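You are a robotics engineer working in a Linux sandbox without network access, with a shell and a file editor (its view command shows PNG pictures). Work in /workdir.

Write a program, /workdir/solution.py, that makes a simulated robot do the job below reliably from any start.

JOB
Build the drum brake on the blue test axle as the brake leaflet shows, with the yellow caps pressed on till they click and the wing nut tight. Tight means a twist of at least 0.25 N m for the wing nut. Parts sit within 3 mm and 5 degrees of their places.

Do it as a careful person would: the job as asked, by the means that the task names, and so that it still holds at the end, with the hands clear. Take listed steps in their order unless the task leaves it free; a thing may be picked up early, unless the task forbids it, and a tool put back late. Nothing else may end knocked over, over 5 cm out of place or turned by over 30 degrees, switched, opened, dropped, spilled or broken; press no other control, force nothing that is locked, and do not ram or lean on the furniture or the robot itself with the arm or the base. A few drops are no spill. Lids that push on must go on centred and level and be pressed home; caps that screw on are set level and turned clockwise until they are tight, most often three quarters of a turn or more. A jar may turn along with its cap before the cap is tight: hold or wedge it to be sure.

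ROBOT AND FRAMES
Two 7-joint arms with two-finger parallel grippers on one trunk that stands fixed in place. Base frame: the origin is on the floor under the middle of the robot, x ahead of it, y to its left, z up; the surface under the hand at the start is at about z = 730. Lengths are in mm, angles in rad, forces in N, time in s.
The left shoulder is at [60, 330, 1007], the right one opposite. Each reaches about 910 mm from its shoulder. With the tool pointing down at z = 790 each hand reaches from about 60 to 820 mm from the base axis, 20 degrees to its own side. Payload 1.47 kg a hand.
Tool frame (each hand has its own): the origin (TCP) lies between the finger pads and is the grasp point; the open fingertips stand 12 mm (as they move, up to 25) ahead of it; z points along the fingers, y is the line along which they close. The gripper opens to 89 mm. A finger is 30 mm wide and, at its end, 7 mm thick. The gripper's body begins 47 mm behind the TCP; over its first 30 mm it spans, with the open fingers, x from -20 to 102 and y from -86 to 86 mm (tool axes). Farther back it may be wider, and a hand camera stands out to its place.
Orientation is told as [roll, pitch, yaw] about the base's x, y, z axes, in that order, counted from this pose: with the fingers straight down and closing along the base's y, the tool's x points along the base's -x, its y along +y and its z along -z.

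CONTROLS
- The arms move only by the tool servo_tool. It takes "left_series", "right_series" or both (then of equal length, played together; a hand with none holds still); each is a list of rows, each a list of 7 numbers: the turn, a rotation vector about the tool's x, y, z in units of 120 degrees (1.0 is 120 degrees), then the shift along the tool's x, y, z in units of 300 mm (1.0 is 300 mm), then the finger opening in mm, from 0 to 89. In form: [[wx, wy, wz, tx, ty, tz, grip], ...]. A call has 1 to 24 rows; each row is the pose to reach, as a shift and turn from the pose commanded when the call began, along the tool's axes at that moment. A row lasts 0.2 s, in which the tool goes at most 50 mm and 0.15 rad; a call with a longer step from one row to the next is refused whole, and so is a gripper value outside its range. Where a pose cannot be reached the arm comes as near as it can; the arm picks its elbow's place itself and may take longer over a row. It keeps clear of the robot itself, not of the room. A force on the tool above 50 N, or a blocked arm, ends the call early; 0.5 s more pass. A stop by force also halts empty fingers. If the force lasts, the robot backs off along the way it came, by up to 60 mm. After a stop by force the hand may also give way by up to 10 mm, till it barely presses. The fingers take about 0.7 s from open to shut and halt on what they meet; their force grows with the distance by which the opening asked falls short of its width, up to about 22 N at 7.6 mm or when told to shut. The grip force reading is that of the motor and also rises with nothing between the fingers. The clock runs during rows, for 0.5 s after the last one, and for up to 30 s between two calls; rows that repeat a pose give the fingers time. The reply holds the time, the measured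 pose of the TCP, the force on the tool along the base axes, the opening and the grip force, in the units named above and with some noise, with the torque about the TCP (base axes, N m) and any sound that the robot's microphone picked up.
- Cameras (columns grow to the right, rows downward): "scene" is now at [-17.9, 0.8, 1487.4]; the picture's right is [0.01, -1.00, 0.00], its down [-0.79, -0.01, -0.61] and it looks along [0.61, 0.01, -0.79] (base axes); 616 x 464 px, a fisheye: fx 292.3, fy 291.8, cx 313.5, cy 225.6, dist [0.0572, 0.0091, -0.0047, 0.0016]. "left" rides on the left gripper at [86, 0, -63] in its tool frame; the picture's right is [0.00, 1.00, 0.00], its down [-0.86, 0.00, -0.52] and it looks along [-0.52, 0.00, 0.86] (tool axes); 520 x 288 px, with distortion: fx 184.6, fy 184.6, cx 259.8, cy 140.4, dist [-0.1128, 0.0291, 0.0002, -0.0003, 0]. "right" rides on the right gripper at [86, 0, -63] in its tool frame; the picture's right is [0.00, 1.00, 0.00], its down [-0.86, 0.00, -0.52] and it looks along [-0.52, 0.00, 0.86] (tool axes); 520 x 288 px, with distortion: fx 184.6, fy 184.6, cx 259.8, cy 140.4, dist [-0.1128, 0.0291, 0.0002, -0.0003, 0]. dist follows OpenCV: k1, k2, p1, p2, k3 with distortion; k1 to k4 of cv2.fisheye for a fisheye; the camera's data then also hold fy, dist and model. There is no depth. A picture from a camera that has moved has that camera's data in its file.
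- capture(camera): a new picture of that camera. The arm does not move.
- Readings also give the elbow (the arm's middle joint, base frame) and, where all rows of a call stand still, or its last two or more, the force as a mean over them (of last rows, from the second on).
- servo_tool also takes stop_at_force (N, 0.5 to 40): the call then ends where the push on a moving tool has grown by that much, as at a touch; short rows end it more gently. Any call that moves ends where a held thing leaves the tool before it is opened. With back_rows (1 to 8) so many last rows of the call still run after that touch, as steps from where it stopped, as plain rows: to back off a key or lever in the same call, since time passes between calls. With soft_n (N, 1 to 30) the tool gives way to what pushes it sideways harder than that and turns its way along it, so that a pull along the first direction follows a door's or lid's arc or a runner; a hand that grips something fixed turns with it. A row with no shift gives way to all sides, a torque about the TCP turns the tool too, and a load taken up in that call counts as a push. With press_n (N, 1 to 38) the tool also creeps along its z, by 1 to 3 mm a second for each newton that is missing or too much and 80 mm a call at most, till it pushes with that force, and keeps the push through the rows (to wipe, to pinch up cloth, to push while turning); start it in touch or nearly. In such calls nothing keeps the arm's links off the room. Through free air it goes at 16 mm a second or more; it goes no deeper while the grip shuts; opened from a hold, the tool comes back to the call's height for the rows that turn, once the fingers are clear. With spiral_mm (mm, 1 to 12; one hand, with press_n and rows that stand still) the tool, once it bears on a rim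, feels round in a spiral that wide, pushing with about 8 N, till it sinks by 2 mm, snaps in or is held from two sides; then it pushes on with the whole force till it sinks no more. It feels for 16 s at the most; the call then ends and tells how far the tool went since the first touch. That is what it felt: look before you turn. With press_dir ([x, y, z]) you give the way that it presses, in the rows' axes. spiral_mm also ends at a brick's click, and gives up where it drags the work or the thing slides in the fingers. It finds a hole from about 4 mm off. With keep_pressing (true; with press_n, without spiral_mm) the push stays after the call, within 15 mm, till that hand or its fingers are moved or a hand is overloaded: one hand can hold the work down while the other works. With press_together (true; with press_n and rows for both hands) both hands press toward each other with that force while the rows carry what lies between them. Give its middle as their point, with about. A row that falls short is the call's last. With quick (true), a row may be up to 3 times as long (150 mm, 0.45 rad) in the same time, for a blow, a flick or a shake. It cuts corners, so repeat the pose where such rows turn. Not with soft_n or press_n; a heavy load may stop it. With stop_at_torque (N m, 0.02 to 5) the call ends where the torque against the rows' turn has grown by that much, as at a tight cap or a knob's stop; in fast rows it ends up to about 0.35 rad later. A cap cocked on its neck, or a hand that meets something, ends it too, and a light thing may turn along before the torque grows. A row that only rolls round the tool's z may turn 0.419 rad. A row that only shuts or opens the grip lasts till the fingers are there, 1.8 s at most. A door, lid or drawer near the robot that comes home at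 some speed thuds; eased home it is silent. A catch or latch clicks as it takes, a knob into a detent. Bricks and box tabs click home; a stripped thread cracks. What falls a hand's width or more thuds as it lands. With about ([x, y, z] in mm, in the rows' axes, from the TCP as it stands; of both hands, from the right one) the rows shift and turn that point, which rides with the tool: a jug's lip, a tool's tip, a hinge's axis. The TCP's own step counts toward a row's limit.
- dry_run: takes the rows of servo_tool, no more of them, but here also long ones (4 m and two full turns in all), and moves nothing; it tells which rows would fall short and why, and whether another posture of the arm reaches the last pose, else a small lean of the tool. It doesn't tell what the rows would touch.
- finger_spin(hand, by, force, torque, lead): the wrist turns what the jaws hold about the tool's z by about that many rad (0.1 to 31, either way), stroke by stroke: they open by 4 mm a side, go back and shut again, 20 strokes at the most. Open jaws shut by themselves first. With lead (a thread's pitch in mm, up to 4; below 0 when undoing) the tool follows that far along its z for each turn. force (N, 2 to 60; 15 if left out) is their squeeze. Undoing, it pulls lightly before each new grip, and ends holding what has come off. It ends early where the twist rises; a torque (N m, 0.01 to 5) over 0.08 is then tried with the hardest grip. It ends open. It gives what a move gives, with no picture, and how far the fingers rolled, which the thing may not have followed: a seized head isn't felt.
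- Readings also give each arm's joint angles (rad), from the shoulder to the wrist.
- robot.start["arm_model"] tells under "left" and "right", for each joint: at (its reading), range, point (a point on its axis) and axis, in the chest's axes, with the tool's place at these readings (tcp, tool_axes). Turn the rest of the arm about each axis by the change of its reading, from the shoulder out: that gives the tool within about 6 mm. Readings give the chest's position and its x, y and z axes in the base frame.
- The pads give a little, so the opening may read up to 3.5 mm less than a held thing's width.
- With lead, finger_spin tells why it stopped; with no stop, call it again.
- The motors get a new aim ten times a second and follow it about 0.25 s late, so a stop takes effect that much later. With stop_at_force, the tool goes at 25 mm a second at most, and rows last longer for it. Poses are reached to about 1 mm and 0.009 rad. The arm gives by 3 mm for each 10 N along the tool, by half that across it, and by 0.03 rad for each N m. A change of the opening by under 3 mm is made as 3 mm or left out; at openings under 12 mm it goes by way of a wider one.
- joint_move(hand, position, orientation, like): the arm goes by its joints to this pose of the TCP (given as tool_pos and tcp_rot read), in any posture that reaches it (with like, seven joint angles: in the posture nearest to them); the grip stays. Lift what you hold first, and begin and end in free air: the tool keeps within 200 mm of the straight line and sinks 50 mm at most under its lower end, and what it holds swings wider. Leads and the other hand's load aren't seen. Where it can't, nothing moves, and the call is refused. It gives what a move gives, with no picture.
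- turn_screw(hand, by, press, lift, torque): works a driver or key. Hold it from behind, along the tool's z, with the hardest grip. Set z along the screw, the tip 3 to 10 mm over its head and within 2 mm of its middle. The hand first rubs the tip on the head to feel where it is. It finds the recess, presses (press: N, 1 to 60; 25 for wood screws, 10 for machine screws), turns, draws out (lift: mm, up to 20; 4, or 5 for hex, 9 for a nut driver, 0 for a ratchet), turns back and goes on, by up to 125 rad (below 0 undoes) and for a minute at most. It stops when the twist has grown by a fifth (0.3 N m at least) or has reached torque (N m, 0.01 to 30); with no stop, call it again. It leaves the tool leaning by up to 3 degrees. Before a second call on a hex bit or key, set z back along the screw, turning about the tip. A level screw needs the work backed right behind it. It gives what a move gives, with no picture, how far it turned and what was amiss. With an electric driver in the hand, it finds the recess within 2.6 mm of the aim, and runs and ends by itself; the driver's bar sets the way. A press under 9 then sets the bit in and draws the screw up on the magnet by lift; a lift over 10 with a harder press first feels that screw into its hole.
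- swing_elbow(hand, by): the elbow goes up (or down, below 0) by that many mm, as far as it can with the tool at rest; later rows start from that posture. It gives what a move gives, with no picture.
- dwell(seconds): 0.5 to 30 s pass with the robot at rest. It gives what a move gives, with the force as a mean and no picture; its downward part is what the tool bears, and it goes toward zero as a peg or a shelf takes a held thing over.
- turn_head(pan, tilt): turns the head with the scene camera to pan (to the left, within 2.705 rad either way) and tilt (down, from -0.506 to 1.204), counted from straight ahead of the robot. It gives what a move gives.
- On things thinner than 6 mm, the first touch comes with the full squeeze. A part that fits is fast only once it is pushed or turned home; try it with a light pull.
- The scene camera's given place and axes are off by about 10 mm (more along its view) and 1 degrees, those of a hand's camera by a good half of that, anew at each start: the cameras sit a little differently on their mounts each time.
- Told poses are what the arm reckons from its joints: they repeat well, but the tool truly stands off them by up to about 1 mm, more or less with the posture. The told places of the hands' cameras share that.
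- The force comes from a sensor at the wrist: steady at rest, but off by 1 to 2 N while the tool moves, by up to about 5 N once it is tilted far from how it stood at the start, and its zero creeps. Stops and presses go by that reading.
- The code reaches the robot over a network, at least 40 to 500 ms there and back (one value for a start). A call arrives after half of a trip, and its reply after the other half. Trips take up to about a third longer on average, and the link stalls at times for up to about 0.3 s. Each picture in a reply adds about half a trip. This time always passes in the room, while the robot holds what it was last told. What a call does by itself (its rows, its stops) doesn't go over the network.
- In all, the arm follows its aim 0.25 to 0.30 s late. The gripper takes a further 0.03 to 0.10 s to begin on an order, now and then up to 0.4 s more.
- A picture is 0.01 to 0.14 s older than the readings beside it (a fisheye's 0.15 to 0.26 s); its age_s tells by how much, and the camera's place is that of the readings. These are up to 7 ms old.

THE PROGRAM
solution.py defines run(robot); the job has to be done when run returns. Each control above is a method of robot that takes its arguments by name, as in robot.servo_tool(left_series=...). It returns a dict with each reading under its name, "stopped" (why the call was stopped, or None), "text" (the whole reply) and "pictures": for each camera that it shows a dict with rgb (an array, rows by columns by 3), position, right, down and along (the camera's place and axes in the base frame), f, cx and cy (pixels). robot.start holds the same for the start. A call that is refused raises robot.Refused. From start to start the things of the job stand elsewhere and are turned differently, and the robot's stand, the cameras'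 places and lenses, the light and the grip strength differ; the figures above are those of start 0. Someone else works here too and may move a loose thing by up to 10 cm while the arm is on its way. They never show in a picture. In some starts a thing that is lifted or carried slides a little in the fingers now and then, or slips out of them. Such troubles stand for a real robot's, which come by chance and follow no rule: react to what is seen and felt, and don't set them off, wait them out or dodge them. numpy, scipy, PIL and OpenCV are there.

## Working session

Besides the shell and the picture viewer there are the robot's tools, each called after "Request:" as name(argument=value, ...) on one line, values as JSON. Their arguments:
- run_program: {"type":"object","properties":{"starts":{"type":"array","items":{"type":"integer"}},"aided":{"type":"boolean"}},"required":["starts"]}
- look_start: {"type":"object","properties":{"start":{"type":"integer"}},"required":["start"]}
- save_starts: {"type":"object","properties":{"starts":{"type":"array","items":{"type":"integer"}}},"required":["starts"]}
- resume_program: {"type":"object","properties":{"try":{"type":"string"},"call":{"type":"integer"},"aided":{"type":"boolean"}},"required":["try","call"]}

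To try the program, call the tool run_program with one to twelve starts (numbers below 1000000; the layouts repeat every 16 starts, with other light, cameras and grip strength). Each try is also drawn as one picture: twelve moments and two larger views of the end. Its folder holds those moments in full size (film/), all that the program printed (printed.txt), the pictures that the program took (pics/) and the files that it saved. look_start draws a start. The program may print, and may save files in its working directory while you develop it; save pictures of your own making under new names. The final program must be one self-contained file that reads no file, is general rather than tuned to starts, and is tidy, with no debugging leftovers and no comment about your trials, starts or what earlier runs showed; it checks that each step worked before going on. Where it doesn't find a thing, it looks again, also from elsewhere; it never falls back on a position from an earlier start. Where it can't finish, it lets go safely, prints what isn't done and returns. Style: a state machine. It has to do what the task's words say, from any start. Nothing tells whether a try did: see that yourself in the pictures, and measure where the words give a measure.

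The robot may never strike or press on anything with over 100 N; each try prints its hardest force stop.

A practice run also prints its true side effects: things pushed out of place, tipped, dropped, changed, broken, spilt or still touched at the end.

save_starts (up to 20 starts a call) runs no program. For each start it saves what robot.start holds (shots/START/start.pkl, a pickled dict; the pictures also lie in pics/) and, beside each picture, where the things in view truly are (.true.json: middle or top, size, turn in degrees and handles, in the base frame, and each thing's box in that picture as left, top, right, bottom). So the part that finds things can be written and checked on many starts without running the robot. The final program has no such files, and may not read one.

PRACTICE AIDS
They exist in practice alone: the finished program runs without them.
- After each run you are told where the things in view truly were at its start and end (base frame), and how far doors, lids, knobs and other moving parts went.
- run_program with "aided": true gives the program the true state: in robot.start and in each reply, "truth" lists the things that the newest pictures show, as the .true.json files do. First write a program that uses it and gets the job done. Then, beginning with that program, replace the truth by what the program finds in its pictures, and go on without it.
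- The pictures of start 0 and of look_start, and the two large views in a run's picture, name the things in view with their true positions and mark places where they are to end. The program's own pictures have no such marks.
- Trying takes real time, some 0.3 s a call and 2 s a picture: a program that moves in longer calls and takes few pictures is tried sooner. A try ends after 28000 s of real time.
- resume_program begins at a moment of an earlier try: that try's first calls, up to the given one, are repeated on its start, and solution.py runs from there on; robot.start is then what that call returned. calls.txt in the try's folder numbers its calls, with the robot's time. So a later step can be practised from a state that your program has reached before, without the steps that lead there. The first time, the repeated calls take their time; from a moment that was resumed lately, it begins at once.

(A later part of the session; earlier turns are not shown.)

Request:
run_program(starts=[408,409,410,411,412,413,414,415])

```text
start 408: the program ran to its end; ended at 1894 s after 1120 calls; force stops 0; side effects: none; picture: runs/042_start408/film.png
truly, at the start (base frame, mm): backing plate middle [460.0, 139.0, 749.0], turned -145.0 degrees; brake cam middle [549.0, -266.0, 750.0], turned -7.0 degrees; leading shoe middle [440.0, -378.0, 741.0], turned 142.0 degrees; trailing shoe middle [441.0, -197.0, 741.0], turned 135.0 degrees; return spring middle [670.0, -57.0, 735.0], turned -90.0 degrees; return spring middle [682.0, -273.0, 745.0], turned -139.0 degrees; link plate middle [624.0, -266.0, 749.0], turned -87.0 degrees; axle sleeve middle [690.0, -373.0, 754.0], turned 76.0 degrees; brake drum middle [647.0, 145.0, 756.0], turned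 97.0 degrees; axle washer middle [620.0, -203.0, 749.0], turned -87.0 degrees; pin cap middle [447.0, -103.0, 736.0], turned 45.0 degrees; pin cap middle [537.0, -69.0, 744.0], turned 114.0 degrees; wing nut middle [446.0, -42.0, 742.0], turned 7.0 degrees; red tape gun middle [543.0, 392.0, 759.0], turned 5.0 degrees; brake parts board middle [625.0, -291.0, 747.0], turned -87.0 degrees
truly, at the end (base frame, mm): backing plate middle [560.0, -60.0, 779.0], turned -90.0 degrees; brake cam middle [518.0, -50.0, 767.0], turned -90.0 degrees; leading shoe middle [561.0, -78.0, 776.0], turned -90.0 degrees; trailing shoe middle [561.0, -20.0, 776.0], turned -90.0 degrees; return spring middle [538.0, -49.0, 780.0], turned -90.0 degrees; return spring middle [581.0, -49.0, 780.0], turned -90.0 degrees; link plate middle [601.0, -50.0, 788.0], turned -90.0 degrees; axle sleeve middle [561.0, -50.0, 790.0], turned 106.0 degrees; brake drum middle [560.0, -50.0, 796.0], turned 53.0 degrees; axle washer middle [560.0, -50.0, 823.0], turned -72.0 degrees; pin cap middle [602.0, -63.0, 796.0], turned 43.0 degrees; pin cap middle [602.0, -37.0, 796.0], turned 99.0 degrees; wing nut middle [560.0, -50.0, 837.0], turned -149.0 degrees; brown carton back bottom flap middle [431.0, 620.0, 741.0], turned to 0.0 degrees (shut 90.0, open 0.0); red tape gun middle [543.0, 392.0, 759.0], turned 5.0 degrees; brown carton back wall middle [520.0, 620.0, 741.0], turned to 178.0 degrees (shut 90.0, open 0.0)
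truly, parts that move: brown carton right bottom flap turns from 90 (shut) to 0 (open) degrees: -0 at the start, -0 to -0 on the way, -0 at the end; brown carton back bottom flap turns from 90 (shut) to 0 (open) degrees: 0 at the start, 0 to 0 on the way, 0 at the end; brown carton right wall turns from 90 (shut) to 0 (open) degrees: 2 at the start, 2 to 2 on the way, 2 at the end; brown carton right top flap turns from 90 (shut) to 0 (open) degrees: -0 at the start, -0 to -0 on the way, -0 at the end; brown carton back wall turns from 90 (shut) to 0 (open) degrees: 178 at the start, 178 to 178 on the way, 178 at the end; brown carton back top flap turns from 90 (shut) to 0 (open) degrees: 0 at the start, 0 to 0 on the way, 0 at the end
wing nut tightened to 0.53 N m
left 0 rss 674 cpu 154 real 1887 18:44

start 409: the program ran to its end; ended at 1494 s after 1147 calls; force stops 0; side effects: none; picture: runs/042_start409/film.png
truly, at the start (base frame, mm): backing plate middle [517.0, 316.0, 749.0], turned -93.0 degrees; brake cam middle [770.0, -172.0, 752.0], turned -143.0 degrees; leading shoe middle [481.0, -108.0, 741.0], turned 69.0 degrees; trailing shoe middle [484.0, 192.0, 741.0], turned -94.0 degrees; return spring middle [589.0, -168.0, 745.0], turned -101.0 degrees; return spring middle [579.0, 83.0, 743.0], turned -97.0 degrees; link plate middle [648.0, -97.0, 749.0], turned -89.0 degrees; axle sleeve middle [716.0, 114.0, 744.0], turned -23.0 degrees; brake drum middle [697.0, 369.0, 756.0], turned -97.0 degrees; axle washer middle [646.0, -34.0, 749.0], turned -89.0 degrees; pin cap middle [753.0, 54.0, 736.0], turned 108.0 degrees; pin cap middle [697.0, 39.0, 736.0], turned -116.0 degrees; wing nut middle [465.0, -20.0, 742.0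], turned 47.0 degrees; brake parts board middle [648.0, -122.0, 747.0], turned -89.0 degrees
truly, at the end (base frame, mm): backing plate middle [610.0, 90.0, 779.0], turned -91.0 degrees; brake cam middle [569.0, 101.0, 767.0], turned -90.0 degrees; leading shoe middle [611.0, 72.0, 776.0], turned -91.0 degrees; trailing shoe middle [612.0, 130.0, 776.0], turned -91.0 degrees; return spring middle [632.0, 101.0, 780.0], turned -91.0 degrees; return spring middle [589.0, 101.0, 780.0], turned -91.0 degrees; link plate middle [652.0, 100.0, 788.0], turned -91.0 degrees; brake drum middle [609.0, 100.0, 796.0], turned -90.0 degrees; axle washer middle [610.0, 101.0, 823.0], turned -73.0 degrees; pin cap middle [652.0, 113.0, 796.0], turned 64.0 degrees; pin cap middle [652.0, 87.0, 796.0], turned -115.0 degrees; wing nut middle [610.0, 100.0, 837.0], turned 49.0 degrees; red tape gun middle [593.0, 542.0, 759.0], turned 5.0 degrees
truly, parts that move: brown carton right bottom flap turns from 90 (shut) to 0 (open) degrees: -0 at the start, -0 to -0 on the way, -0 at the end; brown carton back bottom flap turns from 90 (shut) to 0 (open) degrees: 0 at the start, 0 to 0 on the way, 0 at the end; brown carton right wall turns from 90 (shut) to 0 (open) degrees: 2 at the start, 2 to 2 on the way, 2 at the end; brown carton right top flap turns from 90 (shut) to 0 (open) degrees: -0 at the start, -0 to -0 on the way, -0 at the end; brown carton back wall turns from 90 (shut) to 0 (open) degrees: 178 at the start, 178 to 178 on the way, 178 at the end; brown carton back top flap turns from 90 (shut) to 0 (open) degrees: 0 at the start, 0 to 0 on the way, 0 at the end
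wing nut tightened to 0.65 N m
left 0 rss 655 cpu 144 real 1608 18:38

start 410: the program ran to its end; ended at 1843 s after 1390 calls; force stops 0; side effects: none; picture: runs/042_start410/film.png
truly, at the start (base frame, mm): backing plate middle [465.0, 197.0, 749.0], turned 82.0 degrees; brake cam middle [586.0, 98.0, 740.0], turned -38.0 degrees; leading shoe middle [404.0, 27.0, 741.0], turned -30.0 degrees; trailing shoe middle [407.0, -252.0, 741.0], turned 178.0 degrees; return spring middle [409.0, -123.0, 735.0], turned 142.0 degrees; return spring middle [491.0, -110.0, 735.0], turned 122.0 degrees; link plate middle [610.0, -210.0, 749.0], turned -90.0 degrees; axle sleeve middle [670.0, -95.0, 741.0], turned 1.0 degrees; brake drum middle [641.0, 158.0, 756.0], turned -178.0 degrees; axle washer middle [610.0, -147.0, 749.0], turned -90.0 degrees; pin cap middle [637.0, -72.0, 736.0], turned -153.0 degrees; pin cap middle [708.0, 68.0, 736.0], turned -101.0 degrees; wing nut middle [482.0, -334.0, 742.0], turned 170.0 degrees; brake parts board middle [610.0, -235.0, 747.0], turned -90.0 degrees
truly, at the end (base frame, mm): backing plate middle [560.0, -11.0, 779.0], turned -91.0 degrees; brake cam middle [519.0, 1.0, 767.0], turned -88.0 degrees; leading shoe middle [561.0, -29.0, 776.0], turned -91.0 degrees; trailing shoe middle [561.0, 29.0, 776.0], turned -91.0 degrees; return spring middle [539.0, 1.0, 780.0], turned 90.0 degrees; link plate middle [602.0, 0.0, 788.0], turned -91.0 degrees; axle sleeve middle [560.0, 0.0, 790.0], turned -28.0 degrees; brake drum middle [561.0, 0.0, 796.0], turned 126.0 degrees; axle washer middle [560.0, 0.0, 823.0], turned -75.0 degrees; pin cap middle [602.0, -13.0, 796.0], turned -156.0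 degrees; pin cap middle [602.0, 13.0, 797.0], turned -114.0 degrees; wing nut middle [560.0, 0.0, 837.0], turned -81.0 degrees; red tape gun middle [543.0, 442.0, 759.0], turned 5.0 degrees; brown carton right bottom flap middle [435.0, 635.0, 734.0], turned to -0.0 degrees (shut 90.0, open 0.0); brown carton back bottom flap middle [431.0, 670.0, 741.0], turned to 0.0 degrees (shut 90.0, open 0.0); brown carton right wall middle [520.0, 635.0, 734.0], turned to 2.0 degrees (shut 90.0, open 0.0)
truly, parts that move: brown carton right bottom flap turns from 90 (shut) to 0 (open) degrees: -0 at the start, -0 to -0 on the way, -0 at the end; brown carton back bottom flap turns from 90 (shut) to 0 (open) degrees: 0 at the start, 0 to 0 on the way, 0 at the end; brown carton right wall turns from 90 (shut) to 0 (open) degrees: 2 at the start, 2 to 2 on the way, 2 at the end; brown carton back wall turns from 90 (shut) to 0 (open) degrees: 178 at the start, 178 to 178 on the way, 178 at the end; brown carton right top flap turns from 90 (shut) to 0 (open) degrees: -0 at the start, -0 to -0 on the way, -0 at the end; brown carton back top flap turns from 90 (shut) to 0 (open) degrees: 0 at the start, 0 to 0 on the way, 0 at the end
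pick: the fingers stopped at 0.0 mm
wing nut tightened to 0.48 N m
left 0 rss 591 cpu 197 real 2023 18:45

start 411: the program ran to its end; ended at 1725 s after 1146 calls; force stops 0; side effects: none; picture: runs/042_start411/film.png
truly, at the start (base frame, mm): backing plate middle [407.0, 333.0, 749.0], turned -111.0 degrees; brake cam middle [650.0, 175.0, 752.0], turned -176.0 degrees; leading shoe middle [318.0, -231.0, 741.0], turned 170.0 degrees; trailing shoe middle [397.0, 149.0, 741.0], turned -30.0 degrees; return spring middle [557.0, 108.0, 743.0], turned -141.0 degrees; return spring middle [374.0, 27.0, 735.0], turned 44.0 degrees; link plate middle [516.0, -128.0, 749.0], turned -94.0 degrees; axle sleeve middle [441.0, -8.0, 744.0], turned 94.0 degrees; brake drum middle [620.0, 281.0, 756.0], turned 3.0 degrees; axle washer middle [521.0, -65.0, 749.0], turned -94.0 degrees; pin cap middle [590.0, -241.0, 746.0], turned -157.0 degrees; pin cap middle [383.0, -255.0, 736.0], turned 142.0 degrees; wing nut middle [343.0, -109.0, 742.0], turned 157.0 degrees; brake parts board middle [514.0, -153.0, 747.0], turned -94.0 degrees
truly, at the end (base frame, mm): backing plate middle [510.0, 89.0, 779.0], turned -90.0 degrees; brake cam middle [467.0, 100.0, 767.0], turned 90.0 degrees; leading shoe middle [510.0, 71.0, 776.0], turned -90.0 degrees; trailing shoe middle [511.0, 130.0, 776.0], turned -91.0 degrees; return spring middle [488.0, 101.0, 780.0], turned -90.0 degrees; return spring middle [532.0, 100.0, 780.0], turned 89.0 degrees; link plate middle [551.0, 100.0, 788.0], turned -90.0 degrees; brake drum middle [509.0, 100.0, 796.0], turned -18.0 degrees; axle washer middle [510.0, 100.0, 823.0], turned -79.0 degrees;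 pin cap middle [552.0, 87.0, 796.0], turned -128.0 degrees; pin cap middle [552.0, 113.0, 796.0], turned 173.0 degrees; wing nut middle [510.0, 100.0, 837.0], turned -69.0 degrees; red tape gun middle [493.0, 542.0, 759.0], turned 5.0 degrees; brown carton back bottom flap middle [381.0, 770.0, 741.0], turned to 0.0 degrees (shut 90.0, open 0.0)
truly, parts that move: brown carton right bottom flap turns from 90 (shut) to 0 (open) degrees: -0 at the start, -0 to -0 on the way, -0 at the end; brown carton back bottom flap turns from 90 (shut) to 0 (open) degrees: 0 at the start, 0 to 0 on the way, 0 at the end; brown carton back wall turns from 90 (shut) to 0 (open) degrees: 178 at the start, 178 to 178 on the way, 178 at the end; brown carton right wall turns from 90 (shut) to 0 (open) degrees: 2 at the start, 2 to 2 on the way, 2 at the end; brown carton right top flap turns from 90 (shut) to 0 (open) degrees: -0 at the start, -0 to -0 on the way, -0 at the end; light switch rocker turns from -7 (shut) to 7 (open) degrees: 7 at the start, 7 to 7 on the way, 7 at the end
wing nut tightened to 0.58 N m
left 0 rss 519 cpu 127 real 1790 18:42

start 412: the program ran to its end; ended at 1648 s after 1221 calls; force stops 0; side effects: none; picture: runs/042_start412/film.png
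truly, at the start (base frame, mm): backing plate middle [433.0, 225.0, 749.0], turned -107.0 degrees; brake cam middle [721.0, 27.0, 752.0], turned 93.0 degrees; leading shoe middle [452.0, -343.0, 741.0], turned -131.0 degrees; trailing shoe middle [471.0, -204.0, 741.0], turned 29.0 degrees; return spring middle [429.0, -67.0, 735.0], turned -130.0 degrees; return spring middle [549.0, -196.0, 745.0], turned 102.0 degrees; link plate middle [630.0, -196.0, 749.0], turned -85.0 degrees; axle sleeve middle [397.0, 17.0, 744.0], turned -64.0 degrees; brake drum middle [609.0, 170.0, 756.0], turned 86.0 degrees; axle washer middle [624.0, -134.0, 749.0], turned -85.0 degrees; pin cap middle [563.0, -374.0, 736.0], turned 45.0 degrees; pin cap middle [666.0, -24.0, 736.0], turned 115.0 degrees; wing nut middle [573.0, -47.0, 750.0], turned -57.0 degrees; brake parts board middle [632.0, -221.0, 747.0], turned -85.0 degrees
truly, at the end (base frame, mm): backing plate middle [560.0, -10.0, 779.0], turned -90.0 degrees; brake cam middle [518.0, 0.0, 767.0], turned 90.0 degrees; leading shoe middle [561.0, -28.0, 776.0], turned -90.0 degrees; trailing shoe middle [561.0, 30.0, 776.0], turned -91.0 degrees; return spring middle [539.0, 1.0, 780.0], turned -90.0 degrees; return spring middle [582.0, 1.0, 780.0], turned 90.0 degrees; link plate middle [601.0, 1.0, 788.0], turned -90.0 degrees; axle sleeve middle [560.0, 1.0, 790.0], turned -80.0 degrees; brake drum middle [560.0, 1.0, 796.0], turned 54.0 degrees; axle washer middle [560.0, 1.0, 823.0], turned -70.0 degrees; pin cap middle [602.0, 14.0, 796.0], turned 75.0 degrees; pin cap middle [602.0, -12.0, 796.0], turned 117.0 degrees; wing nut middle [560.0, 0.0, 837.0], turned 38.0 degrees; red tape gun middle [543.0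, 442.0, 759.0], turned 5.0 degrees; brown carton back bottom flap middle [431.0, 670.0, 741.0], turned to 0.0 degrees (shut 90.0, open 0.0); brown carton back wall middle [520.0, 670.0, 741.0], turned to 178.0 degrees (shut 90.0, open 0.0)
truly, parts that move: brown carton right bottom flap turns from 90 (shut) to 0 (open) degrees: -0 at the start, -0 to -0 on the way, -0 at the end; brown carton back bottom flap turns from 90 (shut) to 0 (open) degrees: 0 at the start, 0 to 0 on the way, 0 at the end; brown carton right wall turns from 90 (shut) to 0 (open) degrees: 2 at the start, 2 to 2 on the way, 2 at the end; brown carton back wall turns from 90 (shut) to 0 (open) degrees: 178 at the start, 178 to 178 on the way, 178 at the end; brown carton right top flap turns from 90 (shut) to 0 (open) degrees: -0 at the start, -0 to -0 on the way, -0 at the end; brown carton back top flap turns from 90 (shut) to 0 (open) degrees: 0 at the start, 0 to 0 on the way, 0 at the end
pick: the fingers stopped at 31.6 mm
wing nut tightened to 0.51 N m
left 0 rss 519 cpu 145 real 1696 18:41

start 413: the program ran to its end; ended at 1864 s after 1289 calls; force stops 0; side effects: none; picture: runs/042_start413/film.png
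truly, at the start (base frame, mm): backing plate middle [364.0, 216.0, 749.0], turned 51.0 degrees; brake cam middle [482.0, -289.0, 762.0], turned -92.0 degrees; leading shoe middle [346.0, -290.0, 741.0], turned 80.0 degrees; trailing shoe middle [315.0, -18.0, 741.0], turned -26.0 degrees; return spring middle [583.0, -311.0, 745.0], turned 49.0 degrees; return spring middle [609.0, -226.0, 740.0], turned 119.0 degrees; link plate middle [510.0, -210.0, 749.0], turned -90.0 degrees; axle sleeve middle [422.0, -359.0, 744.0], turned 63.0 degrees; brake drum middle [562.0, 150.0, 756.0], turned 95.0 degrees; axle washer middle [510.0, -147.0, 749.0], turned -90.0 degrees; pin cap middle [472.0, -242.0, 746.0], turned 2.0 degrees; pin cap middle [464.0, -50.0, 744.0], turned 112.0 degrees; wing nut middle [335.0, -159.0, 742.0], turned -100.0 degrees; brake parts board middle [510.0, -235.0, 747.0], turned -90.0 degrees; brake leaflet middle [752.0, -31.0, 863.0], turned -91.0 degrees; red tape gun middle [443.0, 442.0, 759.0], turned 5.0 degrees
truly, at the end (base frame, mm): backing plate middle [460.0, -11.0, 779.0], turned -89.0 degrees; brake cam middle [418.0, 0.0, 767.0], turned -90.0 degrees; leading shoe middle [461.0, -29.0, 776.0], turned -90.0 degrees; trailing shoe middle [461.0, 29.0, 776.0], turned -89.0 degrees; return spring middle [439.0, 0.0, 780.0], turned 91.0 degrees; link plate middle [501.0, 1.0, 788.0], turned -90.0 degrees; axle sleeve middle [461.0, 0.0, 790.0], turned 107.0 degrees; brake drum middle [460.0, 0.0, 796.0], turned 54.0 degrees; axle washer middle [460.0, 0.0, 823.0], turned -76.0 degrees; pin cap middle [502.0, 14.0, 796.0], turned 29.0 degrees; pin cap middle [502.0, -12.0, 796.0], turned 113.0 degrees; wing nut middle [460.0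, 0.0, 837.0], turned 111.0 degrees; red tape gun middle [443.0, 442.0, 759.0], turned 5.0 degrees; brown carton back bottom flap middle [331.0, 670.0, 741.0], turned to 0.0 degrees (shut 90.0, open 0.0); brown carton right wall middle [420.0, 635.0, 734.0], turned to 2.0 degrees (shut 90.0, open 0.0); brown carton back wall middle [420.0, 670.0, 741.0], turned to 178.0 degrees (shut 90.0, open 0.0)
truly, parts that move: brown carton right bottom flap turns from 90 (shut) to 0 (open) degrees: -0 at the start, -0 to -0 on the way, -0 at the end; brown carton back bottom flap turns from 90 (shut) to 0 (open) degrees: 0 at the start, 0 to 0 on the way, 0 at the end; brown carton back wall turns from 90 (shut) to 0 (open) degrees: 178 at the start, 178 to 178 on the way, 178 at the end; brown carton right wall turns from 90 (shut) to 0 (open) degrees: 2 at the start, 2 to 2 on the way, 2 at the end; brown carton right top flap turns from 90 (shut) to 0 (open) degrees: -0 at the start, -0 to -0 on the way, -0 at the end; brown carton back top flap turns from 90 (shut) to 0 (open) degrees: 0 at the start, 0 to 0 on the way, 0 at the end
the cap slipped out
wing nut tightened to 0.55 N m
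left 0 rss 765 cpu 171 real 1905 18:44

start 414: the program ran to its end; ended at 2040 s after 1222 calls; force stops 0; side effects: none; picture: runs/042_start414/film.png
truly, at the start (base frame, mm): backing plate middle [351.0, 277.0, 749.0], turned -11.0 degrees; brake cam middle [319.0, 106.0, 752.0], turned 113.0 degrees; leading shoe middle [315.0, -201.0, 741.0], turned 7.0 degrees; trailing shoe middle [333.0, -18.0, 741.0], turned -180.0 degrees; return spring middle [512.0, 97.0, 743.0], turned 102.0 degrees; return spring middle [470.0, -272.0, 735.0], turned 16.0 degrees; link plate middle [510.0, -110.0, 749.0], turned -90.0 degrees; axle sleeve middle [617.0, -50.0, 744.0], turned 164.0 degrees; brake drum middle [543.0, 316.0, 756.0], turned 62.0 degrees; axle washer middle [510.0, -47.0, 749.0], turned -90.0 degrees; pin cap middle [336.0, 65.0, 736.0], turned 116.0 degrees; pin cap middle [385.0, -48.0, 736.0], turned -124.0 degrees; wing nut middle [570.0, -242.0, 752.0], turned -141.0 degrees; brake parts board middle [510.0, -135.0, 747.0], turned -90.0 degrees
truly, at the end (base frame, mm): backing plate middle [460.0, 90.0, 779.0], turned -90.0 degrees; brake cam middle [418.0, 101.0, 767.0], turned 90.0 degrees; leading shoe middle [460.0, 72.0, 776.0], turned -90.0 degrees; trailing shoe middle [461.0, 130.0, 776.0], turned -90.0 degrees; return spring middle [438.0, 101.0, 780.0], turned 89.0 degrees; return spring middle [481.0, 100.0, 780.0], turned 90.0 degrees; link plate middle [501.0, 100.0, 788.0], turned -90.0 degrees; axle sleeve middle [460.0, 101.0, 790.0], turned 178.0 degrees; brake drum middle [460.0, 101.0, 796.0], turned 54.0 degrees; axle washer middle [460.0, 100.0, 823.0], turned -75.0 degrees; pin cap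 middle [502.0, 87.0, 796.0], turned 130.0 degrees; pin cap middle [502.0, 113.0, 796.0], turned -93.0 degrees; wing nut middle [460.0, 100.0, 837.0], turned -70.0 degrees; red tape gun middle [443.0, 542.0, 759.0], turned 5.0 degrees; brown carton back bottom flap middle [331.0, 770.0, 741.0], turned to 0.0 degrees (shut 90.0, open 0.0)
truly, parts that move: brown carton right bottom flap turns from 90 (shut) to 0 (open) degrees: -0 at the start, -0 to -0 on the way, -0 at the end; brown carton right wall turns from 90 (shut) to 0 (open) degrees: 2 at the start, 2 to 2 on the way, 2 at the end; brown carton back bottom flap turns from 90 (shut) to 0 (open) degrees: 0 at the start, 0 to 0 on the way, 0 at the end; brown carton back wall turns from 90 (shut) to 0 (open) degrees: 178 at the start, 178 to 178 on the way, 178 at the end; brown carton right top flap turns from 90 (shut) to 0 (open) degrees: -0 at the start, -0 to -0 on the way, -0 at the end; light switch rocker turns from -7 (shut) to 7 (open) degrees: 7 at the start, 7 to 7 on the way, 7 at the end; brown carton back top flap turns from 90 (shut) to 0 (open) degrees: 0 at the start, 0 to 0 on the way, 0 at the end
the drum slipped out
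the drum slipped out
wing nut tightened to 0.47 N m
left 0 rss 626 cpu 142 real 2082 18:46

start 415: the program ran to its end; ended at 2124 s after 1215 calls; force stops 0; side effects: none; picture: runs/042_start415/film.png
truly, at the start (base frame, mm): backing plate middle [386.0, 223.0, 749.0], turned -170.0 degrees; brake cam middle [442.0, -56.0, 752.0], turned -51.0 degrees; leading shoe middle [353.0, -286.0, 741.0], turned 16.0 degrees; trailing shoe middle [373.0, 28.0, 741.0], turned -113.0 degrees; return spring middle [575.0, -97.0, 741.0], turned -178.0 degrees; return spring middle [398.0, -404.0, 735.0], turned -178.0 degrees; link plate middle [560.0, -260.0, 749.0], turned -90.0 degrees; axle sleeve middle [529.0, -18.0, 752.0], turned 135.0 degrees; brake drum middle [591.0, 208.0, 756.0], turned -8.0 degrees; axle washer middle [560.0, -197.0, 749.0], turned -90.0 degrees; pin cap middle [654.0, -94.0, 736.0], turned -31.0 degrees; pin cap middle [389.0, -89.0, 736.0], turned 116.0 degrees; wing nut middle [408.0, -161.0, 742.0], turned 3.0 degrees; red tape gun middle [493.0, 392.0, 759.0], turned 5.0 degrees; brake parts board middle [560.0, -285.0, 747.0], turned -90.0 degrees
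truly, at the end (base frame, mm): backing plate middle [510.0, -60.0, 779.0], turned -90.0 degrees; brake cam middle [468.0, -50.0, 767.0], turned -90.0 degrees; leading shoe middle [511.0, -78.0, 776.0], turned -90.0 degrees; trailing shoe middle [511.0, -20.0, 776.0], turned -90.0 degrees; return spring middle [488.0, -50.0, 780.0], turned -91.0 degrees; return spring middle [531.0, -49.0, 780.0], turned -90.0 degrees; link plate middle [551.0, -49.0, 788.0], turned -90.0 degrees; axle sleeve middle [510.0, -50.0, 790.0], turned 122.0 degrees; brake drum middle [510.0, -50.0, 796.0], turned -18.0 degrees; axle washer middle [510.0, -50.0, 823.0], turned -74.0 degrees; pin cap middle [552.0, -37.0, 796.0], turned -16.0 degrees; pin cap middle [552.0, -63.0, 796.0], turned 99.0 degrees; wing nut middle [510.0, -50.0, 837.0], turned 96.0 degrees; red tape gun middle [493.0, 392.0, 759.0], turned 5.0 degrees; brown carton back bottom flap middle [381.0, 620.0, 741.0], turned to 0.0 degrees (shut 90.0, open 0.0); brown carton back wall middle [470.0, 620.0, 741.0], turned to 178.0 degrees (shut 90.0, open 0.0)
truly, parts that move: brown carton right bottom flap turns from 90 (shut) to 0 (open) degrees: -0 at the start, -0 to -0 on the way, -0 at the end; brown carton back bottom flap turns from 90 (shut) to 0 (open) degrees: 0 at the start, 0 to 0 on the way, 0 at the end; brown carton right wall turns from 90 (shut) to 0 (open) degrees: 2 at the start, 2 to 2 on the way, 2 at the end; brown carton back wall turns from 90 (shut) to 0 (open) degrees: 178 at the start, 178 to 178 on the way, 178 at the end; brown carton right top flap turns from 90 (shut) to 0 (open) degrees: -0 at the start, -0 to -0 on the way, -0 at the end
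wing nut tightened to 0.50 N m
left 0 rss 514 cpu 128 real 2053 18:46
```

```bash
cd /workdir/dev; mkdir -p bak_042 && cp p[0-9][0-9]_*.py x_dev.py bak_042/; timeout 100 python3 st2.py | tail -17; for r in 410 412; do echo == $r; grep -n -B22 -A14 "PRINT pick" /workdir/runs/042_start$r/trace.txt | grep -v "pic \|cloud" | cut -c1-200; done
```

```text
407 y 22 z 73.6->73.6 Fz 0.1 0.0 span 67.2 1.4 
408 y-21 z 74.9->74.8 Fz 0.0 0.2 span 67.2 0.4 
408 y 22 z 74.2->74.2 Fz -0.2 0.2 span 67.8 1.2 
409 y-22 z 74.3->74.3 Fz -0.1 0.2 span 68.0 3.1 
409 y 22 z 74.9->75.0 Fz 0.1 0.2 span 68.2 0.9 
410 y-21 z 74.0->74.0 Fz 0.1 0.1 span 66.9 1.2 
410 y 22 z 73.1->74.4 Fz -0.4 0.3 span 67.6 0.7 
411 y-22 z 74.8->74.8 Fz -0.1 0.1 span 68.8 0.9 
411 y 22 z 74.5->74.6 Fz 0.2 0.0 span 68.2 2.8 
412 y-22 z 74.0->74.0 Fz -0.3 0.1 span 68.2 1.9 
412 y 22 z 74.4->74.4 Fz -0.3 0.4 span 68.1 1.5 
413 y-22 z 75.1->73.9 Fz -0.3 0.1 span 66.2 2.8 
413 y 22 z 74.1->74.2 Fz -0.4 0.3 span 67.3 1.3 
414 y-22 z 75.3->75.4 Fz 0.1 0.0 span 67.1 1.2 
414 y 23 z 74.0->74.1 Fz 0.2 0.0 span 67.8 3.1 
415 y-21 z 74.6->74.5 Fz -0.1 0.4 span 66.4 1.1 
415 y 23 z 74.8->74.8 Fz 0.0 0.1 span 67.4 0.9 
== 410
307-   PRINT trailing shoe fitted
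308-CHOOSE #462 t613 cpu132  
309-CLOSE_SHOES #462 t613 cpu132 trailing shoe 
310-     #464 {} 24 [-12.6 -40.4 134.2] F [0.1 0.1 0.5] M [-30.  20.   0.] w 88.9   
311-     #465 {} 13 [ -1.1 -53.2  83.5] F [0.1 0.  0.6] M [-20.  20.   0.] w 88.9   
312-     #466 {} 2 [ -1.2 -53.2  83.5] F [0.1 0.  0.6] M [-20.  20.   0.] w 88.9   
313-     #467 {'stop_at_force': 6} 7 [ -1.  -53.4  60.4] F [ 0.1 -0.1  0.2] M [10. 20.  0.] w 88.9   
314-     #468 {} 3 [ -1.1 -53.7  60.5] F [-0.9  0.   0.5] M [ 0. 40.  0.] w 75.9   
315-     #469 {} 3 [ -1.  -53.4  60.6] F [0.3 0.  0.2] M [ 0. 30.  0.] w 88.9   
316-     #470 {} 2 [ -0.9 -53.8  83.7] F [ 0.  -0.2  0.4] M [30.  0.  0.] w 88.9   
317-CHOOSE #470 t629 cpu132  
318-INSPECT #470 t629 cpu132 spring 
322-     near spring score 3113 match 0.86 moved 3.4 [ 491.5 -110.   735.1][ -0.    0.  -57.6]
323-DECIDE #479 t640 cpu133 spring 
324-     plan right cost 1.78 w 9.4 open 18.4 19.4 fall 0.0 tool [ 0.   0.  21.3][0. 0. 0.] goal [424.2 -32.3 734.6][ -0.    0.  -57.6]
325-PICK #479 t640 cpu134 spring [ 0.77  0.26 -0.28]
329:   PRINT pick: the fingers stopped at 0.0 mm
330-RECOVER #499 t665 cpu134 spring [0.41 0.41 0.07]
331-CHOOSE #503 t671 cpu134  
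332-INSPECT #503 t671 cpu134 spring 
336-     near spring score -2320 match 0.10 moved 0.7 [ 491.7 -109.7  734.5][ -0.    0.  -57.2]
337-SEARCH #512 t683 cpu135 spring 
343-CHOOSE #524 t698 cpu136  
== 412
365-     off [ 0.05 -0.04  0.72 -0.    0.    0.01]
366-   PRINT spring fitted
367-CHOOSE #551 t752 cpu104  
368-INSPECT #551 t752 cpu104 link 
372-     near link score 1813 match 0.62 moved 1.0 [ 629.5 -195.8  748. ][ 0. -0. 95.]
373-     near sleeve score 613 match 0.28 moved 31.0 [ 633.1 -205.1  742. ][171.2  89.5 -85.4]
374-     near nut score 340 match 0.29 moved 46.0 [ 638.2 -194.   746.3][-118.8    4.4  103.4]
375-DECIDE #560 t766 cpu105 link 
376-     plan right cost 1.48 w 43 open 57 53 fall 0.0 tool [ 0.  0. 24.][ 0.  0. 90.] goal None
377-MEASURE_SEAT #560 t766 cpu106 link 
381-     axle [560.3   1.  730.1][  0.   -0.  -89.8] seat [-0.8 41.6 57. ][-0.   0.   0.2]
382-PICK #570 t778 cpu107 link [ 0.83  0.69 -0.38]
386-     #590 {} 3 [195.9  70.5  47.1] F [-0.1  0.   1.3] M [10. 30. 10.] w 31.2 stopped in row 3 (right hand): the held   
387:   PRINT pick: the fingers stopped at 31.6 mm
388-RECOVER #591 t799 cpu107 link [ 0.56  0.67 -0.38]
389-CHOOSE #595 t807 cpu107  
390-INSPECT #595 t807 cpu107 link 
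393-     swing_elbow 604 right None [0.656, 0.654, -0.499, 1.637, 0.415, 0.913, 2.271] [246.1, -218.9, 1211.0] [648.1, -172.9, 824.8] [0.0, -0.8, -0.2] 
395-     near link score 1865 match 0.60 moved 1.6 [ 629.7 -194.3  748.3][ 0.  -0.  94.9]
396-     near sleeve score 471 match 0.35 moved 27.9 [ 625.7 -185.3  740.1][ -48.6   69.2 -134.2]
397-     near nut score 415 match 0.29 moved 38.0 [ 636.1 -205.3  757. ][-136.8  -29.1   81.3]
398-DECIDE #605 t822 cpu108 link 
399-     plan right cost 1.76 w 17 open 31 27 fall 2.9 tool [ 0.   0.  25.4][0. 0. 0.] goal None
400-MEASURE_SEAT #605 t822 cpu110 link 
```

```bash
cd /workdir/dev; cat st1.py; timeout 100 python3 st1.py | tail -30; cat dv.py | head -80
```

```text
import glob,re,sys,collections
rows=collections.defaultdict(list)
for f in sorted(glob.glob('/workdir/runs/03[4569]_*/trace.txt')+glob.glob('/workdir/runs/04[1-9]_*/trace.txt')+glob.glob('/workdir/runs/05*/trace.txt')):
    L=open(f).read().split('\n'); plan=None; run=f.split('/')[3]
    for i,l in enumerate(L):
        if l.startswith('     plan'): plan=l
        m=re.match(r'INSERT #(\d+) \S+ \S+ (.*?) *$',l)
        if m and plan:
            nxt=[x.split()[0] for x in L[i+1:i+400] if x[:1].isupper() and x.split()[0] not in('DROP_ON','PRESS','FASTEN')][:2]
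            w=re.search(r' w (\S+)',plan).group(1)
            rows[(m.group(2),w)].append((run[4:].replace('start','')+'#'+m.group(1),'ok' if nxt==['INSPECT','CHECK'] else '/'.join(nxt)))
for k,v in sorted(rows.items()):
    print(k,len(v),'ok',sum(x[1]=='ok' for x in v),[x[0]+':'+x[1].replace('INSPECT/','')[:7] for x in v if x[1]!='ok'])
('cam', '19.4') 5 ok 4 ['408#292:DECIDE']
('cam', '7.6') 54 ok 40 ['298#409:RECOVER', '326#320:RECOVER', '326#394:RECOVER', '326#467:RECOVER', '326#532:RECOVER', '326#602:RECOVER', '326#674:RECOVER', '326#745:RECOVER', '326#821:RECOVER', '326#887:RECOVER', '326#954:RECOVER', '326#1026:RECOVER', '326#1097:RECOVER', '326#1163:RECOVER']
('cap', '14.6') 90 ok 84 ['291#804:DECIDE', '343#881:DECIDE', '410#815:DECIDE', '410#905:DECIDE', '413#747:DECIDE', '413#811:LOSE/SE']
('drum', '29.8') 50 ok 21 ['291#1035:DECIDE', '293#871:DECIDE', '298#1215:DECIDE', '298#1315:DECIDE', '302#827:DECIDE', '307#947:DECIDE', '312#863:DECIDE', '329#914:DECIDE', '333#1666:DECIDE', '322#1100:DECIDE', '326#1092:DECIDE', '332#1125:DECIDE', '340#1214:DECIDE', '401#914:DECIDE', '402#906:DECIDE', '403#898:DECIDE', '404#896:LOSE/SE', '404#947:DECIDE', '406#932:DECIDE', '407#1220:DECIDE', '409#883:DECIDE', '410#1129:DECIDE', '411#832:DECIDE', '412#879:DECIDE', '413#998:DECIDE', '414#859:LOSE/SE', '414#911:LOSE/SE', '414#962:DECIDE', '415#906:DECIDE']
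('leading shoe', '9.7') 49 ok 46 ['335#393:LOSE/SE', '342#448:LOSE/SE', '402#327:DECIDE']
('link', '17') 11 ok 10 ['308#593:RECOVER']
('link', '43') 33 ok 32 ['322#655:DECIDE']
('nut', '22.8') 43 ok 42 ['342#1183:LOSE/SE']
('plate', '27.6') 48 ok 47 ['342#271:LOSE/SE']
('sleeve', '21.8') 42 ok 42 []
('spring', '79') 97 ok 72 ['288#399:TAMP/IN', '288#463:TAMP/IN', '289#434:TAMP/IN', '289#494:TAMP/IN', '291#529:TAMP/IN', '291#676:TAMP/IN', '293#477:TAMP/IN', '293#536:TAMP/IN', '297#563:TAMP/IN', '298#773:TAMP/IN', '298#833:TAMP/IN', '299#900:TAMP/IN', '299#963:TAMP/IN', '302#428:TAMP/IN', '302#526:TAMP/IN', '324#587:DECIDE', '322#525:RECOVER', '326#539:RECOVER', '326#595:RECOVER', '326#651:RECOVER', '333#601:LOSE/SE', '340#452:DECIDE', '343#493:RECOVER', '343#548:RECOVER', '407#489:DECIDE']
('trailing shoe', '9.7') 55 ok 47 ['299#366:DECIDE', '322#384:LOSE/SE', '322#1007:RECOVER', '333#395:LOSE/SE', '333#517:RECOVER', '333#713:LOSE/SE', '333#780:LOSE/SE', '401#394:LOSE/SE']
('washer', '29.6') 43 ok 42 ['291#1151:RECOVER']
# development helpers on top of the real modules
import json,glob,sys,os,time
sys.path.insert(0,'/workdir/dev')
_src=''.join(open(f).read() for f in sorted(glob.glob('/workdir/dev/p[0-9][0-9]_*.py')))
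exec(compile(_src,'sol','exec'))
np.set_printoptions(precision=2,suppress=True,linewidth=200)
def tilt(T): return math.acos(np.clip(T[2,2],-1,1))
class FakeHand:
    def __init__(s,side='right',mount=None): s.side=side; s.mount=np.eye(4) if mount is None else np.array(mount); s.width=89
def load(f,hand,opening=89):
    d=json.load(open(f[:-4]+'.json')); d['rgb']=cv2.imread(f)[...,::-1]
    if hand: hand.width=opening
    p=Picture(d,hand); p.name=f.split('/')[-1][:-4]; p.raw=d['rgb']; return p
def pics(run,hand,*ns,opening=89): return [load(glob.glob(f'/workdir/runs/{run}*/pics/{n:03d}_*.png')[0],hand,opening) for n in ns]
def show(p,things=(),sc=3,size=None,others=(),mask=False,crop=True):
    uvs=[p.project(apply(T,p.outline(s,T,others)[0])) for s,T in things]; al=np.vstack(uvs) if uvs else np.zeros((0,2))
    lo,hi=np.array([0,0]),p.size
    if crop and len(al): lo=np.clip(al.min(0)-12,0,p.size-20).astype(int); hi=np.clip(al.max(0)+12,lo+10,p.size).astype(int)
    if size: sc=min(size[0]/(hi[0]-lo[0]),size[1]/(hi[1]-lo[1]))
    im=(255*(p.raw[...,::-1]/255)**0.8).astype(np.uint8)
    if mask: im[~p.unmasked]=im[~p.unmasked]//2+np.array([90,0,90],np.uint8)
    im=cv2.resize(im[lo[1]:hi[1],lo[0]:hi[0]],None,fx=sc,fy=sc,interpolation=cv2.INTER_CUBIC)
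    for uv,c in zip(uvs,[(0,255,0),(255,255,0),(255,0,255),(0,128,255)]*9):
        for u in (uv-lo+0.5)*sc-0.5: cv2.circle(im,(int(u[0]*16),int(u[1]*16)),int(min(13,6*sc)),c,-1,cv2.LINE_AA,4)
    cv2.putText(im,p.name,(4,14),0,0.45,(255,255,255),1); return im
def sheet(ims,cols,out='/workdir/pics/m.png'):
    H=max(i.shape[0] for i in ims); W=max(i.shape[1] for i in ims)
    g=np.zeros(((len(ims)+cols-1)//cols*H,cols*W,3),np.uint8)
    for k,i in enumerate(ims): g[k//cols*H:k//cols*H+i.shape[0],k%cols*W:k%cols*W+i.shape[1]]=i
    cv2.imwrite(out,g)
def desc(T): return '%s rpy %s'%(T[:3,3],np.degrees(Rotation.from_matrix(T[:3,:3]).as_euler('xyz')))
import pickle
def loadlog(run):
    log=pickle.load(open(glob.glob(f'/workdir/runs/{run}*/log.pkl')[0],'rb'))
    H={'left':FakeHand('left'),'right':FakeHand('right'),None:None}; out=[]
    for k,(tag,side,w,d) in enumerate(log):
        h=H[side]
        if h: h.width=w
        p=Picture(d,h); p.name=f'{k}{side[0] if side else "s"}'; p.raw=d['rgb']; p.tag=tag; p.side=side; out.append(p)
    return H,out
NAMES={'backing plate':'plate','brake cam':'cam','leading shoe':'leading shoe','trailing shoe':'trailing shoe','return spring':'spring','link plate':'link','axle sleeve':'sleeve','brake drum':'drum','axle washer':'washer','pin cap':'cap','wing nut':'nut','brake parts board':'board'}
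def truth(k):
    out={}
    for f in glob.glob(f'/workdir/shots/{k%16}/pics/*.true.json'):
        d=json.load(open(f))
        for t in (d if isinstance(d,list) else d.get('things',d)):
            if t['name'] in NAMES: out[(t['name'],tuple(t['centre']))]=t
    res=[]
    for t in out.values():
        kind=NAMES[t['name']]; R=rz(rad(t['yaw'])); res.append((kind,pose(np.array(t['centre'])-R@SHAPES[kind].middle,R),t))
    return res
def calibrated(run):
    H,P=loadlog(run); f='/workdir/dev/cache_%s.pkl'%run
    if os.path.exists(f): c=pickle.load(open(f,'rb'))
    else:
        near=blue_patches(P[0])[0][0][:3,3]; c={}
        for s in ('left','right'):
            A=calibrate(H[s],[p for p in P if p.side==s and p.tag=='calib'],near); c[s]=(A,H[s].mount,H[s].wood)
        pickle.dump(c,open(f,'wb'))
    for s in c: H[s].axle,H[s].mount,H[s].wood=c[s]
    return H,P[1:]
def session(run, upto=10**9, since=0):
    """pictures of a try with the hands' calibration of its last state"""
    d=glob.glob(f'/workdir/runs/{run}*')[0]; S=pickle.load(open(d+'/states.pkl','rb')); last=S['states'][-1]
    H={s:FakeHand(s,v[0]) for s,v in zip(('left','right'),last['hands'])}
    for h,v in zip(H.values(),last['hands']): h.wood=v[1]
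    files=[f for f in sorted(glob.glob(d+'/pics/*.png'),key=lambda f:int(f.split('/')[-1].split('_')[0])) if 'scene' not in f and '/000_' not in f]
    P=[]
    for f,(n,side,w) in zip(files,S['pics']):
        if since<=n<=upto: p=load(f,H[side],w); p.number=n; p.side=side; P.append(p)
    g=Ground.__new__(Ground); g.__dict__.update(S['ground'] or {})
    return S['states'],H,P,g
```

```bash
cd /workdir/dev; awk '$1>=583 && $1<=592 {print $1,$2,$13,$14,$15,$16,$17,$18}' /workdir/runs/042_start412/joints.txt; sed -n '/^INSERT #815/,/^CHECK/p' /workdir/runs/042_start410/trace.txt | grep -v "pic \|cloud" | cut -c1-190 | head -90
```

```text
583 right 629.8 -195.7 788.9 -0.002 -0.003 -3.049
584 right 629.9 -195.3 777.6 -0.002 -0.003 -3.049
585 right 629.9 -195.3 777.7 -0.002 -0.003 -3.049
586 right 629.9 -195.3 777.7 -0.002 -0.003 -3.049
587 right 628.8 -196.5 777.7 -0.002 -0.003 -3.049
588 right 629.9 -195.0 777.5 -0.002 -0.003 -3.049
589 right 629.6 -195.1 771.9 -0.002 -0.003 -3.049
590 right 631.5 -194.6 777.2 -0.003 0.002 -3.049
591 right 631.4 -194.8 776.9 -0.007 0.009 -3.049
592 right 631.3 -194.8 777.2 -0.007 0.007 -3.049
INSERT #815 t1049 cpu156 cap 
     #817 {} 10 [-12.7  42.4 110.3] F [ 0.3 -0.1  0.1] M [10. 40.  0.] w 14.8   
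     regrasp [ 1.78 -0.01  2.96 -0.   -0.08 -0.  ]
     #819 {} 2 [-10.3  43.1 110.5] F [ 0.  -0.2  0. ] M [ 10.   0. -10.] w 14.8   
     #820 {'stop_at_force': 3.5} 8 [-10.9  43.2 100.7] F [0.2 0.1 0.3] M [-20.  20.  10.] w 14.8   
     #821 {} 2 [-10.9  43.3 100.9] F [0.2 0.1 0.2] M [-30.  20.   0.] w 14.8   
     #822 {'stop_at_force': 3.5} 9 [-10.5  42.9  95.3] F [-1.   0.5  2.4] M [20. 60. 10.] w 14.8   
PRESS #822 t1059 cpu157 cap 
     #823 {'press_n': 16} 12 [-10.8  43.3  88.4] F [-6.1  3.9 14.2] M [100. 200.  40.] w 14.8  snap 
     #824 {} 2 [-10.9  43.3  88.2] F [-3.   2.5 11.1] M [ 40. 140.  40.] w 14.8   
     #825 {} 3 [-10.9  42.9  88.6] F [ 0.1  0.2 -0.1] M [-10.  20.   0.] w 24.4   
     #826 {} 1 [-10.   42.8  84.8] F [ 0.1  0.  -0.1] M [ 0. 20. 10.] w 24.4   
     #827 {} 3 [-10.6  42.2 130.8] F [ 0.   0.1 -0.1] M [-10.   0.   0.] w 24.4   
INSPECT #827 t1067 cpu157 cap 
     near cap score 452 match 0.72 moved 18.1 [603.4  13.7 800.1][-180.    -0.   179.9]
DECIDE #836 t1079 cpu157 cap 
     plan left cost 12.43 w 14.6 open 28.6 24.6 fall 0.0 tool [ -9.6  16.6 -12.1][180.   22.5 -60. ] goal [448.2  13.7 737.3][90.  29.9 -0. ]
PICK #836 t1079 cpu166 cap [0.07 0.76 0.6 ]
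     held w 14.8 grasp err [-0.13 -0.13 -0.17 -0.    0.   -0.01]
EXTRACT #856 t1110 cpu166 cap 
SET_DOWN #857 t1112 cpu166 cap 
     #859 {} 24 [ -26.2 -112.8   48.5] F [-0.3  0.6  0.1] M [130. 120. 110.] w 14.8  pop 
     #860 {} 4 [ -26.2 -113.2   46.7] F [-0.3  0.4  0.2] M [160. 120. 100.] w 14.8   
     regrasp [-0.  0. -0. -0.  0.  0.]
     #862 {} 2 [ -26.2 -113.2   46.8] F [-0.2  0.4  0.2] M [160. 130.  90.] w 14.8   
     #863 {'stop_at_force': 5} 5 [ -26.2 -112.5   31.2] F [-0.2  0.1  0. ] M [-10. -20.  30.] w 14.8   
     #864 {'stop_at_force': 3.5} 8 [ -26.2 -112.5   29.8] F [0.1 0.  0.7] M [-30.   0.  10.] w 14.8 stopped in row 5 (left hand): the force   
     #865 {} 1 [ -26.3 -112.6   29.8] F [0.  0.  0.6] M [-30. -10.  10.] w 14.8   
     #866 {} 3 [ -26.  -112.5   30.8] F [ 0.  -0.1 -0.1] M [-20.   0.  10.] w 24.7   
     #867 {} 12 [ -67.3 -113.4   47.3] F [-0.1 -0.1 -0.2] M [-30. -20.  20.] w 24.7   
     #868 {} 2 [ -67.3 -112.6   86.2] F [ 0.2 -0.1 -0.2] M [-30.  10. -20.] w 24.7   
INSPECT #868 t1129 cpu166 cap 
     near cap score 663 match 0.84 moved 20.7 [447.9   1.6 736.7][-76.9  75.4   7. ]
DECIDE #877 t1142 cpu167 cap 
     plan left cost 3.94 w 14.6 open 23.6 24.6 fall 0.0 tool [-18.5  -5.   23.1][  0.  -22.5  15. ] goal None
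MEASURE_SEAT #877 t1142 cpu167 cap 
     axle [561.6   1.1 729.4][ -0.   -0.  -89.6] seat [-12.4  42.5  60. ][-0.  -0.  -0.9]
PICK #887 t1149 cpu168 cap [0.33 0.8  0.06]
     held w 14.8 grasp err [-0.55  0.03 -0.03  0.    0.   -0.  ]
EXTRACT #905 t1171 cpu168 cap 
INSERT #905 t1171 cpu168 cap 
     #907 {} 24 [-26.3  56.2 107.1] F [ 0.3 -0.3  0.1] M [-110. -120. -110.] w 14.8   
     #908 {} 1 [-26.2  56.5 107.2] F [ 0.2 -0.5  0.1] M [ -90. -120. -120.] w 14.8   
     regrasp [-0. -0.  0. -0. -0. -0.]
     #910 {} 2 [-26.3  56.5 107.2] F [ 0.2 -0.5  0.2] M [ -90. -130. -120.] w 14.8   
     #911 {'stop_at_force': 6} 2 [-26.2  56.5 103.4] F [-0.1  0.   0.1] M [ 10. -20.   0.] w 14.8   
     #912 {'stop_at_force': 3.5} 8 [-26.4  56.6  93.8] F [-0.1  0.2  0.1] M [-20.   0.  10.] w 14.8   
     #913 {} 2 [-26.4  56.7  94. ] F [0.  0.2 0. ] M [-20.   0.   0.] w 14.8   
     #914 {'stop_at_force': 3.5} 9 [-25.2  56.3  91.6] F [-1.3 -0.6  1.1] M [-30.  60. -10.] w 14.8 stopped in row 7 (left hand): the force   
     #915 {'press_n': 8, 'spiral_mm': 4} 3 [-25.3  56.1  85.3] F [-2.  -0.5  0.7] M [-90.  90. -40.] w 14.8 stopped in row 3 (left hand): it sank an snap : it sank and bears again, or is hel
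PRESS #915 t1189 cpu168 cap 
     #916 {'press_n': 16} 12 [-25.5  56.8  83.8] F [-6.8  3.1 13.9] M [ -90.  380. -140.] w 14.8   
     #917 {'press_n': 22} 12 [-26.3  57.9  81. ] F [-8.7  5.4 19.8] M [-110.  470. -210.] w 14.8   
     #918 {'press_n': 28} 12 [-26.5  58.2  76.9] F [-11.6   7.3  26.7] M [ -90.  670. -270.] w 14.8   
     #919 {} 2 [-26.6  57.9  77.1] F [-7.4  6.8 23.2] M [ -70.  510. -250.] w 14.8   
     #920 {'stop_at_force': 3} 8 [-26.6  57.7  77.3] F [-2.9  3.9 15.1] M [ -10.  300. -160.] w 14.8   
     #921 {} 3 [-27.4  58.1  79.1] F [ 0.7 -0.7  2.7] M [ 50.  30. -10.] w 24.4   
     #922 {} 2 [-27.7  58.5  76.1] F [0.5 0.8 5.8] M [ 50. 100. -10.] w 24.7   
     #923 {} 1 [-25.1  55.2  86.7] F [ 0.1 -0.3  0. ] M [ 40.  30. -20.] w 24.4   
INSPECT #923 t1205 cpu168 cap 
     near cap score 374 match 0.77 moved 2.4 [602.4  15.1 788. ][-0.   0.  -0.5]
DECIDE #935 t1221 cpu169 cap 
     plan left cost 0.40 w 14.6 open 23.6 24.6 fall 0.0 tool [ 0.   0.  27.6][ 0.  0. 75.] goal None
MEASURE_SEAT #935 t1221 cpu171 cap 
     axle [561.1   1.  728.9][ -0.   -0.  -89.5] seat [-13.2  41.8  60. ][-0.  -0.  -0.2]
PICK #945 t1231 cpu172 cap [0.3  0.64 0.34]
     held w 14.8 grasp err [-0.16 -0.    0.38 -0.    0.   -0.  ]
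EXTRACT #962 t1247 cpu172 cap 
INSERT #963 t1248 cpu172 cap 
     #965 {} 8 [-12.9  41.6 137.4] F [-0.2  0.1  0.2] M [-20. -30. -10.] w 15.1  pop 
     regrasp [ 0.37  0.01  4.01  0.   -0.02  0.  ]
     #967 {} 2 [-12.9  41.7 137.3] F [-0.1  0.  -0.1] M [  0. -20.   0.] w 15.1   
     #968 {'stop_at_force': 6} 7 [-13.3  41.5 112. ] F [-0.1  0.1  0.1] M [-10. -20. -10.] w 15.1   
     #969 {'stop_at_force': 3.5} 8 [-13.4  41.9 102.5] F [0.  0.  0.2] M [0. 0. 0.] w 15.1   
     #970 {} 2 [-13.3  41.9 102.7] F [ 0.  -0.1  0.1] M [20.  0.  0.] w 15.1   
     #971 {'stop_at_force': 3.5} 9 [-13.5  42.3  95.5] F [-0.1  0.2 -0.1] M [  0. -10. -10.] w 15.1   
PRESS #971 t1259 cpu172 cap 
     #972 {'press_n': 16} 12 [-12.9  43.1  90.8] F [-4.1  4.  14.3] M [ 50. 230. -10.] w 14.8   
     #973 {'press_n': 22} 12 [-13.2  43.4  89.9] F [-6.4  5.9 20.4] M [140. 330.   0.] w 14.8   
     #974 {'press_n': 28} 12 [-13.5  44.5  89. ] F [-10.    8.4  27.2] M [190. 430.  10.] w 14.8   
     #975 {} 2 [-13.8  44.3  89. ] F [-3.8  6.2 23.1] M [130. 240. -30.] w 14.8   
     #976 {'stop_at_force': 3} 8 [-14.   43.7  90.7] F [-1.9  1.5  2.6] M [  0.  60. -10.] w 14.8 stopped in row 8 (left hand): the force   
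     #977 {} 3 [-14.1  43.9  90.6] F [-0.1  0.1  0. ] M [-20. -10.   0.] w 24.7   
     #978 {} 1 [-14.   43.9  93. ] F [-0.1  0.2 -0.1] M [-20.   0. -10.] w 24.7   
     #979 {} 3 [-14.3  43.8 146. ] F [ 0.1  0.4 -0.5] M [-50.  10.   0.] w 24.7   
INSPECT #979 t1275 cpu172 cap 
     near cap score 420 match 0.67 moved 1.7 [603.   13.9 790.4][-0.   0.   1.4]
CHECK #988 t1286 cpu173 cap 
```

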